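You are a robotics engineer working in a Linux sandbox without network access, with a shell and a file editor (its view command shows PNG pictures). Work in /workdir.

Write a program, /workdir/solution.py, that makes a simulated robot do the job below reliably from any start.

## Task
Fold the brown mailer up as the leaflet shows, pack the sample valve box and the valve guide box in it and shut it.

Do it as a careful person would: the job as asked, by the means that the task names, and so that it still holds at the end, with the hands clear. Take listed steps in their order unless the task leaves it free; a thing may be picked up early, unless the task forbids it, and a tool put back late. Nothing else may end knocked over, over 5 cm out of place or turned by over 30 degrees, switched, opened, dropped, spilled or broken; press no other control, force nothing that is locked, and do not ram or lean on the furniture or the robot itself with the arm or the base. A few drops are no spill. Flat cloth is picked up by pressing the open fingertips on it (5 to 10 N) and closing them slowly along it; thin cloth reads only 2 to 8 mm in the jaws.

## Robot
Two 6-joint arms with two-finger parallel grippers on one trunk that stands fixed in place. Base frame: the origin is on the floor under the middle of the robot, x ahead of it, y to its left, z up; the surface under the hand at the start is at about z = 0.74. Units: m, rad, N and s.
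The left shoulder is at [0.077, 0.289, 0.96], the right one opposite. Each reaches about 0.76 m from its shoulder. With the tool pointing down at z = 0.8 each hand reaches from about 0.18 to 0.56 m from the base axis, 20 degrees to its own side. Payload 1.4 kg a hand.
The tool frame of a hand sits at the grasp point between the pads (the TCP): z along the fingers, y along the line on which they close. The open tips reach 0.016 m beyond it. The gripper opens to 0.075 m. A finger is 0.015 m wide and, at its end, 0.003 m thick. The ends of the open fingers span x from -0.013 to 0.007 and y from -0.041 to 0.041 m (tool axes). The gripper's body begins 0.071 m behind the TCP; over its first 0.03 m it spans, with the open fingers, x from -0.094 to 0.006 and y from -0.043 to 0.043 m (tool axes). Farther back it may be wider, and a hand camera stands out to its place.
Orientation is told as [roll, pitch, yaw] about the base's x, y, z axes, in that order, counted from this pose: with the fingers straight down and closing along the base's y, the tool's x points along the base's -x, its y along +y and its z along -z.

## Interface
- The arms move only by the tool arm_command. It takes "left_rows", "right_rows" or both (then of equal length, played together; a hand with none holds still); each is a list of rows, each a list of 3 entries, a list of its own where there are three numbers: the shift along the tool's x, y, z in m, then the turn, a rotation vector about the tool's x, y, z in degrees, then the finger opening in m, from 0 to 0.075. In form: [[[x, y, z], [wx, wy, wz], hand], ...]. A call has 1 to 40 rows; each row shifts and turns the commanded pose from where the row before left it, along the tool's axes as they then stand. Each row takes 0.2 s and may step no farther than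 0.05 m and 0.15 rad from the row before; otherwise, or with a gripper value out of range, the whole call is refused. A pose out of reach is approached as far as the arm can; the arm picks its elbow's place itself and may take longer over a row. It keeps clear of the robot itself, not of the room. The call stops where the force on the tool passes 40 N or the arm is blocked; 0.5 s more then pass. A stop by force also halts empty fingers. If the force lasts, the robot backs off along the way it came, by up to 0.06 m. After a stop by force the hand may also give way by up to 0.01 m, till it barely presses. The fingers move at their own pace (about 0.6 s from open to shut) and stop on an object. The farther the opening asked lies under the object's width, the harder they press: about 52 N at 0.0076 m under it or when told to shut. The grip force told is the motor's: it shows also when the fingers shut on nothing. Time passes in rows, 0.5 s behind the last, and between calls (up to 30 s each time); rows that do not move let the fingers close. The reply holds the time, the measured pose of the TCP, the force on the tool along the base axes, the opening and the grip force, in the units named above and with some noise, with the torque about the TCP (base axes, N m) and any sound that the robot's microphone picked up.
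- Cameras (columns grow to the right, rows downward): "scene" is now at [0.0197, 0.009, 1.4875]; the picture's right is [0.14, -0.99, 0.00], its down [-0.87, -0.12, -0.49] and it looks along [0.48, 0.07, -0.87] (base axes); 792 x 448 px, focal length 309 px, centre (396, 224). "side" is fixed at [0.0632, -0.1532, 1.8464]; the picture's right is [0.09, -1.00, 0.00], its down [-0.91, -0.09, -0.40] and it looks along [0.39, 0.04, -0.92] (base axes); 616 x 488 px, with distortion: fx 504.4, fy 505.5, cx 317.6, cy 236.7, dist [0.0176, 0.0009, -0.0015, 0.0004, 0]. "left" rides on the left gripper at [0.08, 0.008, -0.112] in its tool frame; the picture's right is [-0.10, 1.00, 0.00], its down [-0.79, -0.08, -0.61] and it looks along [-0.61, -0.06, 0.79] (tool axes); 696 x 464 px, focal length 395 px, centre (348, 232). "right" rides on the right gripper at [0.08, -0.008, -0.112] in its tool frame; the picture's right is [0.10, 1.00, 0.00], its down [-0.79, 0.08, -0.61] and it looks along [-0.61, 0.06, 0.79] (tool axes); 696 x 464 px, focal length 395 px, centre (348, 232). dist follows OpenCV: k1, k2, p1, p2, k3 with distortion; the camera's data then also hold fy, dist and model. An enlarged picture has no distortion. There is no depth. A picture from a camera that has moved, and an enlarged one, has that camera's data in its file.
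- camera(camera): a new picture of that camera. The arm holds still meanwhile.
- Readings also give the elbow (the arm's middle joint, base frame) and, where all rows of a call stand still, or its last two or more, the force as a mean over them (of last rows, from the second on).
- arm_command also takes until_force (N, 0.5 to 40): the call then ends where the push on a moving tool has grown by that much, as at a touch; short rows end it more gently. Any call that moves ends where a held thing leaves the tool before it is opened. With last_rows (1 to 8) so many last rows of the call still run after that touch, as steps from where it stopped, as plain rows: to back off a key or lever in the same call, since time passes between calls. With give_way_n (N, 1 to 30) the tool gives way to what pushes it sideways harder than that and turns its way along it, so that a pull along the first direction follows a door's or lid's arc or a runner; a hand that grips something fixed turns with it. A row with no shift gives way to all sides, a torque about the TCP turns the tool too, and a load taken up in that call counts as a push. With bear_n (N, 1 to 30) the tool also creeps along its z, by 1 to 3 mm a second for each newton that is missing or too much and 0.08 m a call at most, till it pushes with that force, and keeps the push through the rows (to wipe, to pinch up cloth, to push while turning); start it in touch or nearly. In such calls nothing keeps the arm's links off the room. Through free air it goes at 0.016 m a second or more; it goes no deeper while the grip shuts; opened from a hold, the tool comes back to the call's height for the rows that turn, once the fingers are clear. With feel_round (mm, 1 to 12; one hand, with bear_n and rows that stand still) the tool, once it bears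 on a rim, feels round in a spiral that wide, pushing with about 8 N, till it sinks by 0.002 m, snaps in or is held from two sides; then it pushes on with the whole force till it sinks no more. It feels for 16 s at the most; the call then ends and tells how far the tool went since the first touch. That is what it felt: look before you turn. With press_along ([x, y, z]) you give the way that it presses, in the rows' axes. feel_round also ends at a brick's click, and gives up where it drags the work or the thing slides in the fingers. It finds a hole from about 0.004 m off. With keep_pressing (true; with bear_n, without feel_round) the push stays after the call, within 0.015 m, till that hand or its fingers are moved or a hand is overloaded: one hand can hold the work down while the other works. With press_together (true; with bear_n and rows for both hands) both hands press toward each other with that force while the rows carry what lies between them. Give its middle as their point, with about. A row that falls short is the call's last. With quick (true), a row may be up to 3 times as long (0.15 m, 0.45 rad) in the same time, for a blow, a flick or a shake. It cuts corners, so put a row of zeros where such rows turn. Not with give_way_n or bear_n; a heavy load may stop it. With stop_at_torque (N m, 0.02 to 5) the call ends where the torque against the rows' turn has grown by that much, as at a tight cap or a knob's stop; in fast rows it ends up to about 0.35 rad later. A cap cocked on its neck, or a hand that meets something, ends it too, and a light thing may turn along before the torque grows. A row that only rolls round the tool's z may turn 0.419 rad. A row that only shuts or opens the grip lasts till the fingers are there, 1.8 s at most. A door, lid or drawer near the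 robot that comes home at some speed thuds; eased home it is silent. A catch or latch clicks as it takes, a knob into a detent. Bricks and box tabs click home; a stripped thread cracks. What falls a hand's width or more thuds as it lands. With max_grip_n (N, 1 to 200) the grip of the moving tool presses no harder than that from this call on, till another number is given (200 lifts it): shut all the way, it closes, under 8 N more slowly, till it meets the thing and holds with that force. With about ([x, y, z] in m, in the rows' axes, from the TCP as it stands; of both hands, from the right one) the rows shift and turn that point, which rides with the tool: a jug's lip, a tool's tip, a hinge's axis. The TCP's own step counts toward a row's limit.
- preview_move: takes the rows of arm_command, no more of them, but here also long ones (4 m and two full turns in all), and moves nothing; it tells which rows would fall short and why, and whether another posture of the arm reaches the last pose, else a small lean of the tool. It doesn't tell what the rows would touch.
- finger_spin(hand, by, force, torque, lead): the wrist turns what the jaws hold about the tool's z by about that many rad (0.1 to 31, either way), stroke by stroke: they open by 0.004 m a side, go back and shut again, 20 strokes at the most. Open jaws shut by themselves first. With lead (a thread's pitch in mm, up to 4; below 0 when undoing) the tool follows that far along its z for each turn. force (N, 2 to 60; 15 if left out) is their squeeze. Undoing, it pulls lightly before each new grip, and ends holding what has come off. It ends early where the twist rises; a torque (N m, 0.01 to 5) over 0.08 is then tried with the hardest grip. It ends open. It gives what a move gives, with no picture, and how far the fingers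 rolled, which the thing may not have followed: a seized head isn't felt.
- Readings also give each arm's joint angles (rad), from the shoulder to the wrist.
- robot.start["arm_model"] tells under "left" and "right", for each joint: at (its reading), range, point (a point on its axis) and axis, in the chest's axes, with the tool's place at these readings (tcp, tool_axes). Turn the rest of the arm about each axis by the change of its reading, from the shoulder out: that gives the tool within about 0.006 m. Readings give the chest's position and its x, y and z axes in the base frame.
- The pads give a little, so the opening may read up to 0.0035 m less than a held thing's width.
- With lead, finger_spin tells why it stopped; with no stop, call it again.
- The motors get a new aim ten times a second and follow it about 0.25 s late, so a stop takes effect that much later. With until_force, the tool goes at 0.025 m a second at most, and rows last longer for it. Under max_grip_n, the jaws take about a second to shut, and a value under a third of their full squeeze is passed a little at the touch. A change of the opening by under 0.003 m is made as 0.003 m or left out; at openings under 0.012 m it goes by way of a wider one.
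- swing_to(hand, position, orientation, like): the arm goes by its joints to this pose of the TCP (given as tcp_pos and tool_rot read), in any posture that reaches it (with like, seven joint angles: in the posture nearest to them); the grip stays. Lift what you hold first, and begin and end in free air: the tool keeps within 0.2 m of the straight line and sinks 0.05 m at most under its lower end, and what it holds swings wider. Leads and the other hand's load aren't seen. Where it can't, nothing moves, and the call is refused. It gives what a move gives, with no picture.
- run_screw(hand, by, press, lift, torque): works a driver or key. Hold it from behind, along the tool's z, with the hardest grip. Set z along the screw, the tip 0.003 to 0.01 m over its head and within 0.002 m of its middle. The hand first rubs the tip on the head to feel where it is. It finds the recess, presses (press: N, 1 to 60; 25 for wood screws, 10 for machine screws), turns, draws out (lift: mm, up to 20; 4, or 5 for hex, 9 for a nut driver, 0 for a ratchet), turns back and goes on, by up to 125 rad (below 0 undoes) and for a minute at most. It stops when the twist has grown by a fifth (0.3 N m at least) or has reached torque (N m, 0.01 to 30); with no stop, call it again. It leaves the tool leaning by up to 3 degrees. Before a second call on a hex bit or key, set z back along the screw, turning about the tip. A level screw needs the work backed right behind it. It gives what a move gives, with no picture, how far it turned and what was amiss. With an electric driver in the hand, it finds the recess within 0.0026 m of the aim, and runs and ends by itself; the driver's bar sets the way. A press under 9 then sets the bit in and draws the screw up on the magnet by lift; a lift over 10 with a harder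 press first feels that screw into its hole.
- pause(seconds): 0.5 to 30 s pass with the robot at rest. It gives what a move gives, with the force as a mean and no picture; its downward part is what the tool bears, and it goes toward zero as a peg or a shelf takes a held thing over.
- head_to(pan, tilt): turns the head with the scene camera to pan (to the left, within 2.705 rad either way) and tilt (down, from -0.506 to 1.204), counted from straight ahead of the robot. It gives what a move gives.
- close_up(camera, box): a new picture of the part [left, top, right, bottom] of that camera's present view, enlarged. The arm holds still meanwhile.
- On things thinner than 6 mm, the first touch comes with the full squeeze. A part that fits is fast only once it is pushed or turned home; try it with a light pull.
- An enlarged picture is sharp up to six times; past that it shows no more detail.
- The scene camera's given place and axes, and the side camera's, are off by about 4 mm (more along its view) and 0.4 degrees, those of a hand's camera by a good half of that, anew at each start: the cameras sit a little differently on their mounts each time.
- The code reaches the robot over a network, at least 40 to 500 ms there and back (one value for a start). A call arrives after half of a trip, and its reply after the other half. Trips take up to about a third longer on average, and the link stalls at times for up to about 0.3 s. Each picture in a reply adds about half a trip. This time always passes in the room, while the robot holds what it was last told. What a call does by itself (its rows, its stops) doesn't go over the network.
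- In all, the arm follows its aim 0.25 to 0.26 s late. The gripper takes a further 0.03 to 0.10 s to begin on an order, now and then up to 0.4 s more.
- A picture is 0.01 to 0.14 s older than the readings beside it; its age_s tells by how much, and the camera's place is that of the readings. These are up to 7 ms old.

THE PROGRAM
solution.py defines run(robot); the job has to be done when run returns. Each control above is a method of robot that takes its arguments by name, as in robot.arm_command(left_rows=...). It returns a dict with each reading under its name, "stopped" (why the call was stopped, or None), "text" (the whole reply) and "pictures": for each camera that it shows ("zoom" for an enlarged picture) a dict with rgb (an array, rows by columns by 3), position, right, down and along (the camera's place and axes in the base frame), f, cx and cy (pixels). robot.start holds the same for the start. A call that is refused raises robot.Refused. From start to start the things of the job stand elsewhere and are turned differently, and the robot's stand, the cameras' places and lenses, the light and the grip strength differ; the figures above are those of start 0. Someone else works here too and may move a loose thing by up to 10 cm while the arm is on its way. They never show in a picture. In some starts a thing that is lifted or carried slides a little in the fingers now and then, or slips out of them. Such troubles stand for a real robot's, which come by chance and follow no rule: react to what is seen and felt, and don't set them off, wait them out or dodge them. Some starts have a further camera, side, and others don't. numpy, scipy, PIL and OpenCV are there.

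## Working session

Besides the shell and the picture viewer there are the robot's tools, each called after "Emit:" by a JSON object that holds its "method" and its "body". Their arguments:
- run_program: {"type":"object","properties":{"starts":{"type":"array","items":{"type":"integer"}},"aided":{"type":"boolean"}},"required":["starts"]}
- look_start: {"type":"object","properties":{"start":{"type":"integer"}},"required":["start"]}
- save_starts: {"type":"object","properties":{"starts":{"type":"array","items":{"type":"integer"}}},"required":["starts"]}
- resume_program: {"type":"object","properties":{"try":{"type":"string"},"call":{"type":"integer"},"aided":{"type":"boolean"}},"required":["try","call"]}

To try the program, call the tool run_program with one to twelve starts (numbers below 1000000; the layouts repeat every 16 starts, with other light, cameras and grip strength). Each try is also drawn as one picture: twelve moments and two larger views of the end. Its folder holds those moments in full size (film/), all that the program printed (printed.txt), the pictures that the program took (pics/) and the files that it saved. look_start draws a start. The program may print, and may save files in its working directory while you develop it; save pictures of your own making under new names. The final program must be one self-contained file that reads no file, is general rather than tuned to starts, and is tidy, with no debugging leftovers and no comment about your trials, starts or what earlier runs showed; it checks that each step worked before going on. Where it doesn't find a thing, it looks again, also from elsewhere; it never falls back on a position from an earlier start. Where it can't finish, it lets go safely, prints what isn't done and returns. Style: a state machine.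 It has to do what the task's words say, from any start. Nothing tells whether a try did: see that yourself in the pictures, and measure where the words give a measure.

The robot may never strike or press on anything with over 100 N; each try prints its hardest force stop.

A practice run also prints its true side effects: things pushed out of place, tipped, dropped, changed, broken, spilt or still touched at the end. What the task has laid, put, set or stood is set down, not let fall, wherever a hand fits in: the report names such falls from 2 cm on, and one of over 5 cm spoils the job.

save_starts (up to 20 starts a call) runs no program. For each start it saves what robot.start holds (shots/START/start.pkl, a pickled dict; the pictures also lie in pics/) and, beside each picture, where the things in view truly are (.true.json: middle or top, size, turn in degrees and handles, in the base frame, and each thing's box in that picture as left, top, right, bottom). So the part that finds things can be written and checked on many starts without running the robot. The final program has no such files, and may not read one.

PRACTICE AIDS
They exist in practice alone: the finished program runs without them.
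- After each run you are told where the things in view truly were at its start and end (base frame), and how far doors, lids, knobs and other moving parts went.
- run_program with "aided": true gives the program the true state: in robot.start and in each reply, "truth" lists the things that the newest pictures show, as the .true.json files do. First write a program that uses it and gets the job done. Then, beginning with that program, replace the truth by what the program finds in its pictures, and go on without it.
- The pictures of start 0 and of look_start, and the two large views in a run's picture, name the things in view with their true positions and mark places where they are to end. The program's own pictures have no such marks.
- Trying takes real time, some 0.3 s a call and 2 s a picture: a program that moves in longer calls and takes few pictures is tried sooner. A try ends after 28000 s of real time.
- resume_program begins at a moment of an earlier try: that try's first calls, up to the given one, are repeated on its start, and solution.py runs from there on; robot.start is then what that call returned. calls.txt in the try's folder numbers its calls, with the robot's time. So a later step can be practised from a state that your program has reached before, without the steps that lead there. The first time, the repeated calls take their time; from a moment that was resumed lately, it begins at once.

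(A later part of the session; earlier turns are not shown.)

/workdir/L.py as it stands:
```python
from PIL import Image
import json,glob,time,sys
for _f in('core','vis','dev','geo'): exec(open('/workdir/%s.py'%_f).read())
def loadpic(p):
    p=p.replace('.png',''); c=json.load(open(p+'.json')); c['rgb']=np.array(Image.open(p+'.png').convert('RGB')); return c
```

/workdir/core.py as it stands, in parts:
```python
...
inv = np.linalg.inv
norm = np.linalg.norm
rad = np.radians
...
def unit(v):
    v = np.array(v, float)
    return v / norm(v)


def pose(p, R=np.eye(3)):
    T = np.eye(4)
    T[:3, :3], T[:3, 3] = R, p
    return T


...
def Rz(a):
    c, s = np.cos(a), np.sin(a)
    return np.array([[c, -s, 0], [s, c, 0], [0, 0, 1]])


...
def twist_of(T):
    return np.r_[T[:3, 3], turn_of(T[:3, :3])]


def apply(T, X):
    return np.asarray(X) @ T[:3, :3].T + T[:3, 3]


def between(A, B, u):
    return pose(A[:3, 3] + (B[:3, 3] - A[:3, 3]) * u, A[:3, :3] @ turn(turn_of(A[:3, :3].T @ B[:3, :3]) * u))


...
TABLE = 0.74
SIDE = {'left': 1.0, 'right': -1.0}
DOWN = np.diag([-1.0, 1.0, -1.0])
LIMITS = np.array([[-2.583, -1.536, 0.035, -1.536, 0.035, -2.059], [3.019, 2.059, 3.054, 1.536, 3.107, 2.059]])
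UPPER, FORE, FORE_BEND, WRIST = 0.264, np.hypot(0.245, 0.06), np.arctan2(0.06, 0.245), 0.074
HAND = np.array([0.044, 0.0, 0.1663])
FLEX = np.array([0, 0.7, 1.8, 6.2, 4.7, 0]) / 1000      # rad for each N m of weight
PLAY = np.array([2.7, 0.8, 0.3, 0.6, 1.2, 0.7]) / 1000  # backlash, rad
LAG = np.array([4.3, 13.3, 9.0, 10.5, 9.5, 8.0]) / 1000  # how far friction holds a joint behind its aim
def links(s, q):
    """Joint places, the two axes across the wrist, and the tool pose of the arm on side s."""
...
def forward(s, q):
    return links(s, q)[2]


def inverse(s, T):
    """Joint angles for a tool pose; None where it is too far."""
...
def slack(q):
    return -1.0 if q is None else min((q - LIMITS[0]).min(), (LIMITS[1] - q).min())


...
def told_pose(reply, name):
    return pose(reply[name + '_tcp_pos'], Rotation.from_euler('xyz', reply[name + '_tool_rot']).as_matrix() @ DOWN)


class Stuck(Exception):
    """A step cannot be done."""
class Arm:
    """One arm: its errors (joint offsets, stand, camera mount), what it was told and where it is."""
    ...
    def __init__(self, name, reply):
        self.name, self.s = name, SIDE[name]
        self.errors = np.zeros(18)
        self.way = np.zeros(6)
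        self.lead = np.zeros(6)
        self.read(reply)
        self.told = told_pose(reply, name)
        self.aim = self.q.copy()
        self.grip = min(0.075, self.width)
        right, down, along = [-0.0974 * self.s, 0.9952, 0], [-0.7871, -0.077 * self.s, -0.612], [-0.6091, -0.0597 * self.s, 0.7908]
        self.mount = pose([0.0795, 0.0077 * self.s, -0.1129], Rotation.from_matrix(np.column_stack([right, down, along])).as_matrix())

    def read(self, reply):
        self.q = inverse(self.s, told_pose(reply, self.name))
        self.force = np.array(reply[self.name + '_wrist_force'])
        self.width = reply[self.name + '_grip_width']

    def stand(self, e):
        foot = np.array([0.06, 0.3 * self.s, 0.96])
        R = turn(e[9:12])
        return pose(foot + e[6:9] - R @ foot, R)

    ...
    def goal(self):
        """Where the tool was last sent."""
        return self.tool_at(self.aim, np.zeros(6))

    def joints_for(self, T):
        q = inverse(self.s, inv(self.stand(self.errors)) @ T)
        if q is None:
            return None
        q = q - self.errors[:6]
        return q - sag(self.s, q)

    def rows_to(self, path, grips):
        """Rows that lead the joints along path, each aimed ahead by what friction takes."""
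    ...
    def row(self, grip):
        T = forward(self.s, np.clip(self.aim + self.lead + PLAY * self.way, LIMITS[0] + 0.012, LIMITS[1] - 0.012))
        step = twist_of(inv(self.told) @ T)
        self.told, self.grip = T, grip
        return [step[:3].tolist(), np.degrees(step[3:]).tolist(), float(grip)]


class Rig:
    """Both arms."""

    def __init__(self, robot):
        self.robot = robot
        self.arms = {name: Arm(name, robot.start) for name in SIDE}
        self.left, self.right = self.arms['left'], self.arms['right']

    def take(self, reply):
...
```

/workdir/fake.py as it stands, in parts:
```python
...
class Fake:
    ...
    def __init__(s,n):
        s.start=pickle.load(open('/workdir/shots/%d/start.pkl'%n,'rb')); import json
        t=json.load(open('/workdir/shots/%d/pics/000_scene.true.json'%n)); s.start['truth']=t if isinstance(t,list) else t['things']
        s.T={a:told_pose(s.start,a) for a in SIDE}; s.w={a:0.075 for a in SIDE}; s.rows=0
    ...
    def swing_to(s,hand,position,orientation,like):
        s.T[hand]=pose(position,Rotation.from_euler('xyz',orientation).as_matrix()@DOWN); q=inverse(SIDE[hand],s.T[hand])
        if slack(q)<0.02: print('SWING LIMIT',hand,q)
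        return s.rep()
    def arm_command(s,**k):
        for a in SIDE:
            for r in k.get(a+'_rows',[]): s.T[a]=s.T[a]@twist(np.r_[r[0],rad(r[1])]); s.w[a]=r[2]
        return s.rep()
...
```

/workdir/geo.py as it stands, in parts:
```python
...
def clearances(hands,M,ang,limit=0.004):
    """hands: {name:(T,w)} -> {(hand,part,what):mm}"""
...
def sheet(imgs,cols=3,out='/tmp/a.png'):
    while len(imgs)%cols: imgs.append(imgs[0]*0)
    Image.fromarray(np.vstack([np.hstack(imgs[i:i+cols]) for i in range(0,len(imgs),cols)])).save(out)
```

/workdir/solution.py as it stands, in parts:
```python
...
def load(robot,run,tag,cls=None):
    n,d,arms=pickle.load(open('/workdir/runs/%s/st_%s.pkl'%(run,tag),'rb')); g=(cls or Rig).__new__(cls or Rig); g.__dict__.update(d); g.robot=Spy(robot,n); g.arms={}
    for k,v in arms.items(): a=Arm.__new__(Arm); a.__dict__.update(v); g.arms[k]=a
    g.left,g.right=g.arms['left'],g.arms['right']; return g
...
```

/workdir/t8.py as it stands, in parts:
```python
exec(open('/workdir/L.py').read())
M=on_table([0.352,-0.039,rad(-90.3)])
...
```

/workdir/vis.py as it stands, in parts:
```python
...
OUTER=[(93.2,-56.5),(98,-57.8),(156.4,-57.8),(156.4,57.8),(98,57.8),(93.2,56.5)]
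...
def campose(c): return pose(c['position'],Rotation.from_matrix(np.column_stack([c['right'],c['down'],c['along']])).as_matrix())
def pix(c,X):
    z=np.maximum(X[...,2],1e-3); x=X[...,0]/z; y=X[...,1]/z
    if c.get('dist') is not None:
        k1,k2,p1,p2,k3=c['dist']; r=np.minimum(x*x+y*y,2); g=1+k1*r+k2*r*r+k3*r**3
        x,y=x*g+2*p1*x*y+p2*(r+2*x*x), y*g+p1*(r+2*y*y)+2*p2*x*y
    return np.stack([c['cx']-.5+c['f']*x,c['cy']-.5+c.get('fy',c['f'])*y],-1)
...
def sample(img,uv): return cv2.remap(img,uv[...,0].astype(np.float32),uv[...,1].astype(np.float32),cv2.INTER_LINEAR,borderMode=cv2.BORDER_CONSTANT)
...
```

View /tmp/a.png

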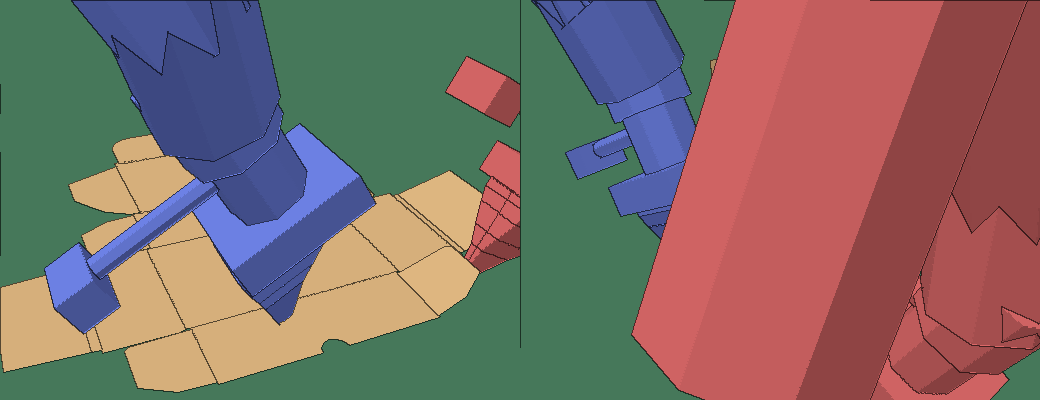

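View /tmp/b.png

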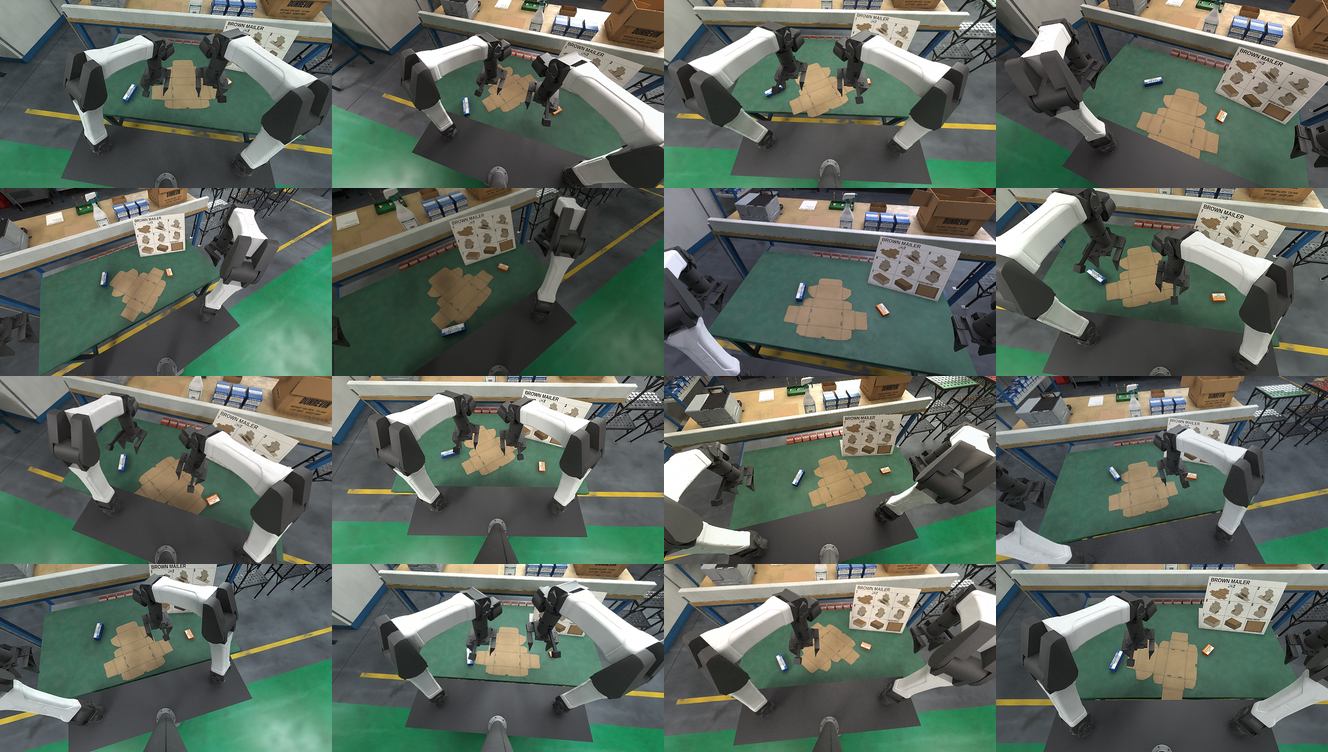

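```bash
cd /workdir && cat > t9.py <<'EOF'
exec(open('/workdir/L.py').read())
ims=[]
for s in range(16):
    c=loadpic('shots/%d/pics/000_scene'%s); res=0.004
    xs=np.arange(0.95,0.05,-res); ys=np.arange(0.7,-0.7,-res); Y,X=np.meshgrid(ys,xs); W=np.stack([X,Y,X*0+0.74],-1)
    im=sample(c['rgb'],pix(c,apply(inv(campose(c)),W))); im=np.clip(im*(110/np.median(im[...,1][im[...,1]>0])),0,255).astype(np.uint8)
    f=lambda x,y:(int((0.7-y)/res),int((0.95-x)/res))
    for x in(0.2,0.4,0.6,0.8): cv2.line(im,f(x,.7),f(x,-.7),(255,255,0),1)
    for y in(-.4,0,.4): cv2.line(im,f(.05,y),f(.95,y),(255,255,0),1)
    cv2.putText(im,str(s),(3,14),0,0.5,(255,0,255),2); ims.append(im)
sheet(ims,4)
EOF
python3 t9.py
```

```text
(no output)
```

View /tmp/a.png

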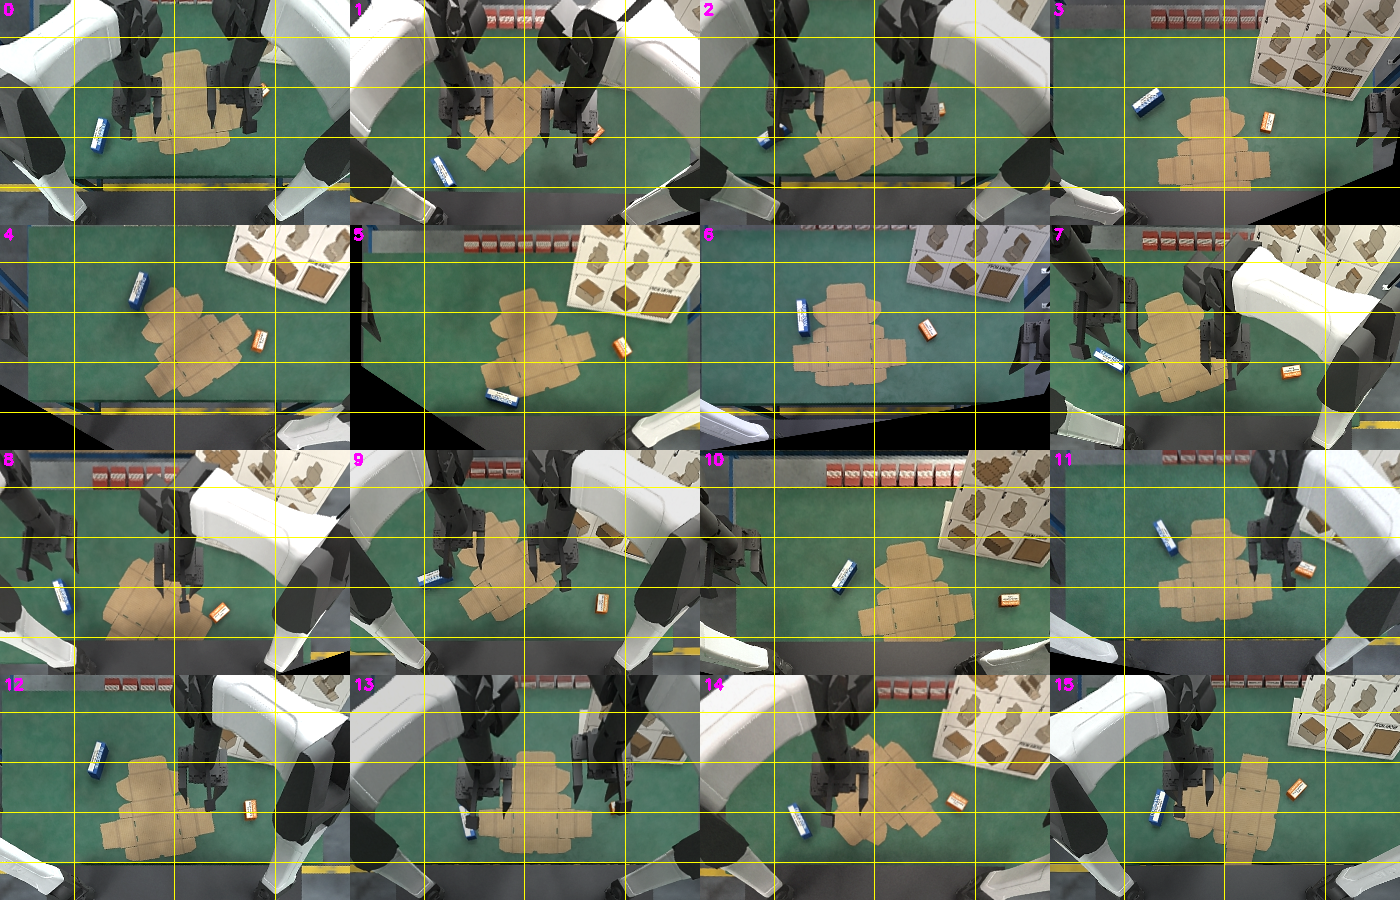

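```bash
cd /workdir && sed -n '/^def run/,$p' runs/008_start13/solution.py; cat t7.py | head -50; python3 - <<'EOF'
import pickle,numpy as np
for s in range(16):
    d=pickle.load(open('/workdir/shots/%d/start.pkl'%s,'rb'))
    print(s,np.round(d['left_tcp_pos'],2),np.round(d['left_tool_rot'],1),np.round(d['right_tcp_pos'],2),np.round(d['right_tool_rot'],1),d['head pan, tilt'],list(d['pictures']),d['pictures']['scene']['rgb'].shape[:2],round(d['pictures']['scene']['f']),round(d['pictures']['left']['f']))
EOF
```

```text
def run(robot):
    b=Bot(robot); D=np.radians; M=mframe(robot.start); rng=np.random.default_rng(int(M[0,3]*1000))
    park={h:pose([0.25,0.5*SIDE[h],1.0],rpy([0,0,0])) for h in SIDE}
    b.move(park,grip={'left':0.075,'right':0.075})
    data=[]
    for h in SIDE:
        k=0
        while k<22:
            R=rpy([rng.uniform(-.8,.8),rng.uniform(-.8,.4),0]); R=Rz(rng.uniform(-2,2))@R
            p=M[:3,3]+[rng.uniform(-.12,.1),rng.uniform(-.12,.12),rng.uniform(.09,.22)]; T=pose(p,R)
            if margin(h,T)<0.08: continue
            c=p+R@CAM[h]; look=R@[-.61,0,.79]; d=M[:3,3]-c
            if unit(d)@unit(R@[-.4,0,.9])<0.85: continue
            q0=ik(h,b.cmd[h]); q1=ik(h,T); ok=True
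            for u in np.linspace(0,1,12):
                U=fk(h,q0+(q1-q0)*u); cc=U[:3,3]+U[:3,:3]@CAM[h]; pts=[U[:3,3]+U[:3,:3]@v for v in([0,.045,.016],[0,-.045,.016],[-.1,.07,-.07],[-.1,-.07,-.07],CAM[h])]
                if min(x[2] for x in pts)<0.8 or any(x[0]<0.22 and x[2]<0.97 for x in pts) or max(x[0] for x in pts)>0.6: ok=False
            if not ok: continue
            r=jmove(b,h,q1,'c'); r=robot.pause(seconds=0.6); b.log('p',r); c=robot.camera(camera=h)['pictures'][h]
            data.append((h,{a:v for a,v in r.items() if a!='pictures'},c,q0,q1)); k+=1
        b.move({h:pose(b.cmd[h][:3,3]+[0,0,0.0],b.cmd[h][:3,:3])})
        jmove(b,h,ik(h,park[h]))
    pickle.dump((M,robot.start['pictures']['scene'],data),open('cal.pkl','wb'))
exec(open('L.py').read())
st=pickle.load(open('shots/6/start.pkl','rb')); a=Arm('left',st); a.errors=pickle.load(open('errors.pkl','rb'))[6,'left']
M=on_table([0.441,0.103,rad(-87)]); c=loadpic('runs/002_start6/pics/007_zoom'); T,H,k,rms=fit_flat(c,inv(campose(c))@M,(0.005,0.007),(25,10,6,4,3)); C=M@inv(T)
L={l[0]:l[2] for l in pickle.load(open('runs/003_start6/log.pkl','rb'))}
ims=[]
for tag,pic,plane in(('v0','024',('y',37.5)),('v0','024',('y',-37.5)),('v1','030',('x',-7)),('v2','036',('x',-7))):
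    a.read(L[tag]); U=a.tool(); c=loadpic('runs/003_start6/pics/%s_zoom'%pic); res=0.33
    z=np.arange(-200,30,res); w=np.arange(-110,95,res) if plane[0]=='y' else np.arange(-80,80,res); Z,W=np.meshgrid(z,w)
    X=np.stack([W,W*0+plane[1],Z] if plane[0]=='y' else [W*0+plane[1],W,Z],-1)/1000
    im=sample(c['rgb'],pix(c,apply(inv(C)@U,X))); im=(255*(im/255.)**0.6).astype(np.uint8)
    print(tag,'camera in tool',(inv(U)@C)[:3,3])
    for v in range(-200,30,20):
        i=int((v+200)/res); cv2.putText(im,str(v),(i-8,10),0,.35,(255,255,0))
        for u in range(-100,100,20):
            j=int((u-w[0])/res); cv2.circle(im,(i,j),1,(255,255,0),-1); cv2.putText(im,str(u),(2,j+3),0,.35,(255,255,0))
    ims.append(im)
Image.fromarray(np.vstack([np.hstack(ims[:2]),np.hstack(ims[2:])])).save('/tmp/a.png')
0 [0.32 0.09 0.95] [-0. -0. -0.] [ 0.31 -0.13  0.99] [ 0. -0.  0.] [0.136, 1.061] ['scene', 'right', 'left', 'side'] (448, 792) 309 395
1 [0.3  0.15 0.99] [-0.  0. -0.] [ 0.26 -0.08  1.01] [0. 0. 0.] [0.3, 1.059] ['scene', 'right', 'left', 'side'] (448, 792) 276 395
2 [0.29 0.18 1.  ] [ 0. -0. -0.] [ 0.26 -0.08  1.  ] [ 0. -0.  0.] [0.038, 1.098] ['scene', 'right', 'left', 'side'] (448, 792) 287 395
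3 [0.24 0.49 1.  ] [0. 0. 0.] [ 0.28 -0.43  0.95] [ 0.  0. -0.] [0.393, 0.993] ['scene', 'right', 'left', 'side'] (448, 792) 331 395
4 [0.29 0.42 1.01] [0. 0. 0.] [ 0.23 -0.5   1.02] [-0. -0. -0.] [-0.518, 1.014] ['scene', 'right', 'left', 'side'] (448, 792) 268 395
5 [0.37 0.46 0.95] [ 0. -0.  0.] [ 0.27 -0.58  0.95] [-0. -0. -0.] [-0.592, 1.037] ['scene', 'right', 'left', 'side'] (448, 792) 305 395
6 [0.29 0.57 0.95] [0. 0. 0.] [ 0.29 -0.43  0.95] [-0.  0. -0.] [0.166, 0.852] ['scene', 'right', 'left', 'side'] (448, 792) 364 395
7 [0.3  0.25 1.03] [ 0. -0. -0.] [ 0.27 -0.    0.95] [0. 0. 0.] [0.131, 1.075] ['scene', 'right', 'left', 'side'] (448, 792) 345 395
8 [0.35 0.33 0.95] [ 0. -0. -0.] [ 0.27 -0.    0.95] [ 0. -0.  0.] [0.321, 1.072] ['scene', 'right', 'left', 'side'] (448, 792) 306 395
9 [0.36 0.17 0.95] [ 0. -0. -0.] [ 0.33 -0.08  0.95] [-0. -0.  0.] [0.012, 1.19] ['scene', 'right', 'left', 'side'] (448, 792) 271 395
10 [0.32 0.35 0.95] [0. 0. 0.] [ 0.16 -0.54  0.99] [-0.  0. -0.] [-0.234, 1.035] ['scene', 'right', 'left', 'side'] (448, 792) 267 395
11 [0.32 0.53 0.95] [ 0. -0.  0.] [ 0.31 -0.12  0.99] [ 0. -0.  0.] [-0.187, 0.941] ['scene', 'right', 'left', 'side'] (448, 792) 293 395
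12 [0.3  0.55 0.95] [ 0. -0.  0.] [ 0.33 -0.07  0.95] [ 0. -0.  0.] [-0.278, 1.201] ['scene', 'right', 'left', 'side'] (448, 792) 290 395
13 [0.26 0.08 1.  ] [-0. -0. -0.] [ 0.29 -0.17  1.02] [ 0. -0. -0.] [0.07, 1.131] ['scene', 'right', 'left', 'side'] (448, 792) 274 395
14 [0.26 0.07 1.01] [-0. -0. -0.] [ 0.25 -0.48  1.  ] [-0.  0. -0.] [-0.099, 1.124] ['scene', 'right', 'left', 'side'] (448, 792) 270 395
15 [0.32 0.09 0.95] [ 0. -0.  0.] [ 0.3  -0.56  0.96] [-0. -0. -0.] [0.0, 1.063] ['scene', 'right', 'left', 'side'] (448, 792) 342 395
```

```bash
cd /workdir
python3 - <<'EOF'
s=open('/workdir/core.py').read()
i=s.index('class Rig:')
s=s[:i]+'''# Balls round the hand, in tool axes: centre, radius, and which finger carries it.
BALLS = np.array([[0, 0, 6, 11, 1], [0, 0, 6, 11, -1], [-12, 3, -17, 22, 1], [-12, -3, -17, 22, -1],
                  [-28, 8, -45, 36, 1], [-28, -8, -45, 36, -1], [-18, 22, -77, 34, 0], [-18, -22, -77, 34, 0],
                  [-70, 22, -75, 36, 0], [-70, -22, -75, 36, 0], [-44, 0, -120, 34, 0], [-44, 0, -166, 44, 0],
                  [40, 0, -125, 16, 0], [90, 0, -120, 28, 0]]) / [1000, 1000, 1000, 1000, 1]
STAND = [(pose([0, 0, 0.885]), [0.17, 0.44, 0.03]), (pose([-0.05, 0, 1.2]), [0.1, 0.08, 0.45])]
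LEAFLET = (pose([0.68, -0.48, 0.9], Rz(-0.22)), [0.15, 0.36, 0.25])
BENCH = (pose([0.6, 0, TABLE - 0.1]), [0.6, 1.0, 0.1])


def balls(arm, q, grip):
    """Centres and radii of balls that cover the hand and the forearm."""
    p, _, T = links(arm.s, q + arm.errors[:6])
    hand = apply(T, BALLS[:, :3] + np.outer(BALLS[:, 4], [0, grip / 2, 0]))
    fore = [p[3] + (p[2] - p[3]) * u for u in (0, 0.25, 0.5, 0.75, 1)]
    return apply(arm.stand(arm.errors), np.vstack([hand, fore])), np.r_[BALLS[:, 3], [0.05] * 5]


def gap(centres, radii, blocks):
    """The least distance between balls and blocks (pose, half size)."""
    return min((norm(np.maximum(abs((centres - T[:3, 3]) @ T[:3, :3]) - half, 0), axis=1) - radii).min() for T, half in blocks)


def aimed(point, z, y, touch=(0, 0)):
    """The tool pose with fingers along z, closing along y, whose tip has its spot touch (x, y) at point."""
    z = unit(z)
    x = unit(np.cross(y, z))
    R = np.column_stack([x, np.cross(z, x), z])
    return pose(np.asarray(point) - R @ [touch[0], touch[1], TIP], R)


def leaning(degrees, towards):
    """The direction that is turned from straight down by so much towards a level direction."""
    return np.r_[unit(towards[:2]) * np.sin(rad(degrees)), -np.cos(rad(degrees))]


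def raised(T, by):
    return pose([0, 0, by]) @ T


def backed(T, by):
    return T @ pose([0, 0, -by])


class Rig:
    """Both arms, and ways through free air."""

    def __init__(self, robot):
        self.robot = robot
        self.arms = {name: Arm(name, robot.start) for name in SIDE}
        self.left, self.right = self.arms['left'], self.arms['right']
        self.reply = robot.start

    def other(self, arm):
        return self.right if arm is self.left else self.left

    def obstacles(self):
        return []

    def take(self, reply):
        for arm in self.arms.values():
            arm.read(reply)
        self.reply = reply
        return reply

    def send(self, rows, **options):
        count = len(next(iter(rows.values())))
        for k in range(0, count, 40):
            reply = self.take(self.robot.arm_command(**{a.name + '_rows': r[k:k + 40] for a, r in rows.items()}, **options))
            trouble = reply['stopped'] or next((v for k, v in reply.items() if 'out of reach' in k), None)
            if trouble:
                for arm in rows:
                    arm.lose(reply)
                raise Stuck('a move was cut short: %s' % trouble)

    def follow(self, paths, grips, rest=0, **options):
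        self.send({a: a.rows_to(paths[a] + paths[a][-1:] * rest, grips[a] + grips[a][-1:] * rest) for a in paths}, **options)

    def move(self, plans, speed=0.1, rest=0, **options):
        """plans: for each arm a list of poses or (pose, opening); the lists are played together, leg by leg."""
        at = {a: (a.goal(), a.grip) for a in plans}
        paths, grips = {a: [] for a in plans}, {a: [] for a in plans}
        for k in range(max(len(p) for p in plans.values())):
            to = {}
            for a, p in plans.items():
                end = p[min(k, len(p) - 1)]
                to[a] = end if isinstance(end, tuple) else (end, at[a][1])
            steps = [twist_of(inv(at[a][0]) @ to[a][0]) for a in plans]
            n = max(1, *(int(np.ceil(max(norm(t[:3]) / (0.2 * speed), norm(t[3:]) / min(0.11, 1.2 * speed)))) for t in steps))
            for a in plans:
                for u in np.arange(1, n + 1) / n:
                    q = a.joints_for(between(at[a][0], to[a][0], u))
                    if slack(q) < 0.015:
                        raise Stuck('the %s arm does not reach' % a.name)
                    paths[a].append(q)
                    grips[a].append(at[a][1] + (to[a][1] - at[a][1]) * u)
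            at = to
        self.follow(paths, grips, rest, **options)

    def settle(self, arms, within=0.0012, tries=3):
        """Nudge free arms until they are where they were sent."""
        for _ in range(tries):
            rows = {}
            for a in arms:
                off = twist_of(inv(a.tool()) @ a.goal())
                if norm(off[:3]) > within or norm(off[3:]) > 12 * within:
                    miss = a.aim + PLAY * a.way - a.q
                    big = abs(miss) > 0.0015
                    same = np.sign(miss) == np.sign(a.lead)
                    more = np.clip(a.lead + miss, -2.5 * LAG, 2.5 * LAG)
                    a.lead = np.where(big, np.where(same, more, 0.9 * LAG * np.sign(miss)), a.lead)
                    a.way = np.where(big, np.clip(a.way + miss / 0.004, -1, 1), a.way)
                    rows[a] = [a.row(a.grip)]
            if not rows:
                break
            self.send(rows)

    def room(self, arm, q, grip, blocks, others):
        """How much room the arm has at these joint angles."""
        centres, radii = balls(arm, q, grip)
        apart = (norm(centres[:, None] - others[0], axis=2) - radii[:, None] - others[1]).min()
        return min(gap(centres, radii, blocks), apart - 0.01, gap(centres[:-1], radii[:-1], STAND))

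    def way_to(self, arm, T, grip, load=0.0):
        """Joint angles, row by row, on a clear way to T; None if there is none."""
        end = arm.joints_for(T)
        if slack(end) < 0.02:
            return None
        other = self.other(arm)
        others, blocks = balls(other, other.q, other.width), [BENCH, LEAFLET] + self.obstacles()
        blocks = [(B, np.array(half) + [0, 0, load]) for B, half in blocks]
        wide = max(grip, arm.grip)
        needs = [min(0.02, self.room(arm, q, wide, blocks, others) - 0.002) for q in (arm.aim, end)]
        ends = arm.goal()[:3, 3], T[:3, 3]

        def leg(a, b):
            count = int(np.ceil(max(abs(b - a).max() / 0.1, 1)))
            while True:
                path = [a + (b - a) * u for u in np.linspace(0, 1, count + 1)]
                tools = [forward(arm.s, q) for q in path]
                steps = np.array([twist_of(inv(A) @ B) for A, B in zip(tools, tools[1:])])
                if norm(steps[:, :3], axis=1).max() < 0.03 and norm(steps[:, 3:], axis=1).max() < 0.105:
                    break
                count += 1 + count // 4
            for q, tool in zip(path[1:], tools[1:]):
                need = min(n + 0.25 * max(0, norm(tool[:3, 3] - p) - 0.03) for n, p in zip(needs, ends))
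                if self.room(arm, q, wide, blocks, others) < min(0.02, need):
                    return None
            return path[1:]

        def escapes(U):
            near = [U] + [raised(U, h) for h in (0.07, 0.15)] + [raised(backed(U, 0.08), h) for h in (0, 0.08)]
            return [q for q in map(arm.joints_for, near) if slack(q) > 0.02]

        outs = [(q, leg(arm.aim, q)) for q in escapes(arm.goal())]
        ins = [(q, leg(q, end)) for q in escapes(T)]
        chance = np.random.default_rng(0)
        vias = [None, arm.joints_for(arm.home())] + [np.clip((arm.aim + end) / 2 + chance.normal(0, 0.4, 6), LIMITS[0] + 0.1, LIMITS[1] - 0.1)
                                                     for _ in range(40)]
        for via in vias:
            stops = [] if via is None else [via]
            firsts = [(q, p if via is None else p and (lambda m: m and p + m)(leg(q, via))) for q, p in outs]
            for a, first in firsts:
                for b, last in ins if first else []:
                    middle = last and leg((stops or [a])[0], b)
                    if middle:
                        return [q for q, before in zip(first + middle + last, [arm.aim + 1] + first + middle + last) if norm(q - before) > 1e-6]
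        return None

    def travel(self, arm, T, grip=None, load=0.0):
        """Go to T through free air; load is how far a held thing hangs under the fingers."""
        grip = arm.grip if grip is None else grip
        path = self.way_to(arm, T, grip, load)
        if path is None:
            raise Stuck('the %s arm finds no clear way' % arm.name)
        self.follow({arm: path}, {arm: [grip] * len(path)})
        if arm.lost:
            self.retell(arm)

    def retell(self, arm):
        """Tell the robot the arm's pose afresh, so that rows count from a known place."""
        told = forward(arm.s, arm.aim)
        rot = Rotation.from_matrix(told[:3, :3] @ DOWN).as_euler('xyz')
        self.take(self.robot.swing_to(hand=arm.name, position=told[:3, 3].tolist(), orientation=rot.tolist(),
                                      like=[*arm.aim[:2], 0.0, *arm.aim[2:]]))
        arm.told, arm.lead, arm.lost = told, np.zeros(6), False

    def go_home(self, *arms):
        for arm in arms or (self.left, self.right):
            if norm(twist_of(inv(arm.goal()) @ arm.home())) > 0.05:
                self.travel(arm, arm.home())

    def picture(self, name):
        return self.robot.camera(camera=name)['pictures'][name]
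'''
s=s.replace('''        self.way = np.zeros(6)
        self.lead = np.zeros(6)
        self.read(reply)
        self.told = told_pose(reply, name)
        self.aim = self.q.copy()
        self.grip = min(0.075, self.width)
''','''        self.way = np.zeros(6)
        self.read(reply)
        self.lose(reply)
        self.grip = min(0.075, self.width)
''').replace('''    def stand(self, e):''','''    def lose(self, reply):
        """The commanded pose is no longer known: take the measured one for it."""
        self.told, self.aim, self.lead, self.lost = told_pose(reply, self.name), self.q.copy(), np.zeros(6), True

    def home(self):
        """A pose beside the work, out of the head camera's view of it."""
        return pose([0.27, 0.50 * self.s, 0.98], Rz(0.7 * self.s) @ DOWN)

    def stand(self, e):''').replace("HAND = np.array([0.044, 0.0, 0.1663])\n","HAND = np.array([0.044, 0.0, 0.1663])\nTIP = 0.015\n")
open('/workdir/core.py','w').write(s)
EOF
python3 - <<'EOF'
exec(open('/workdir/L.py').read())
for s in(1,-1): print(inverse(s,pose([0.27,0.5*s,0.98],Rz(0.7*s)@DOWN)))
EOF
```

```text
[-0.753  0.236  1.561  1.345  1.571 -0.053]
[-0.753  0.236  1.561  1.345  1.571 -0.053]
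```

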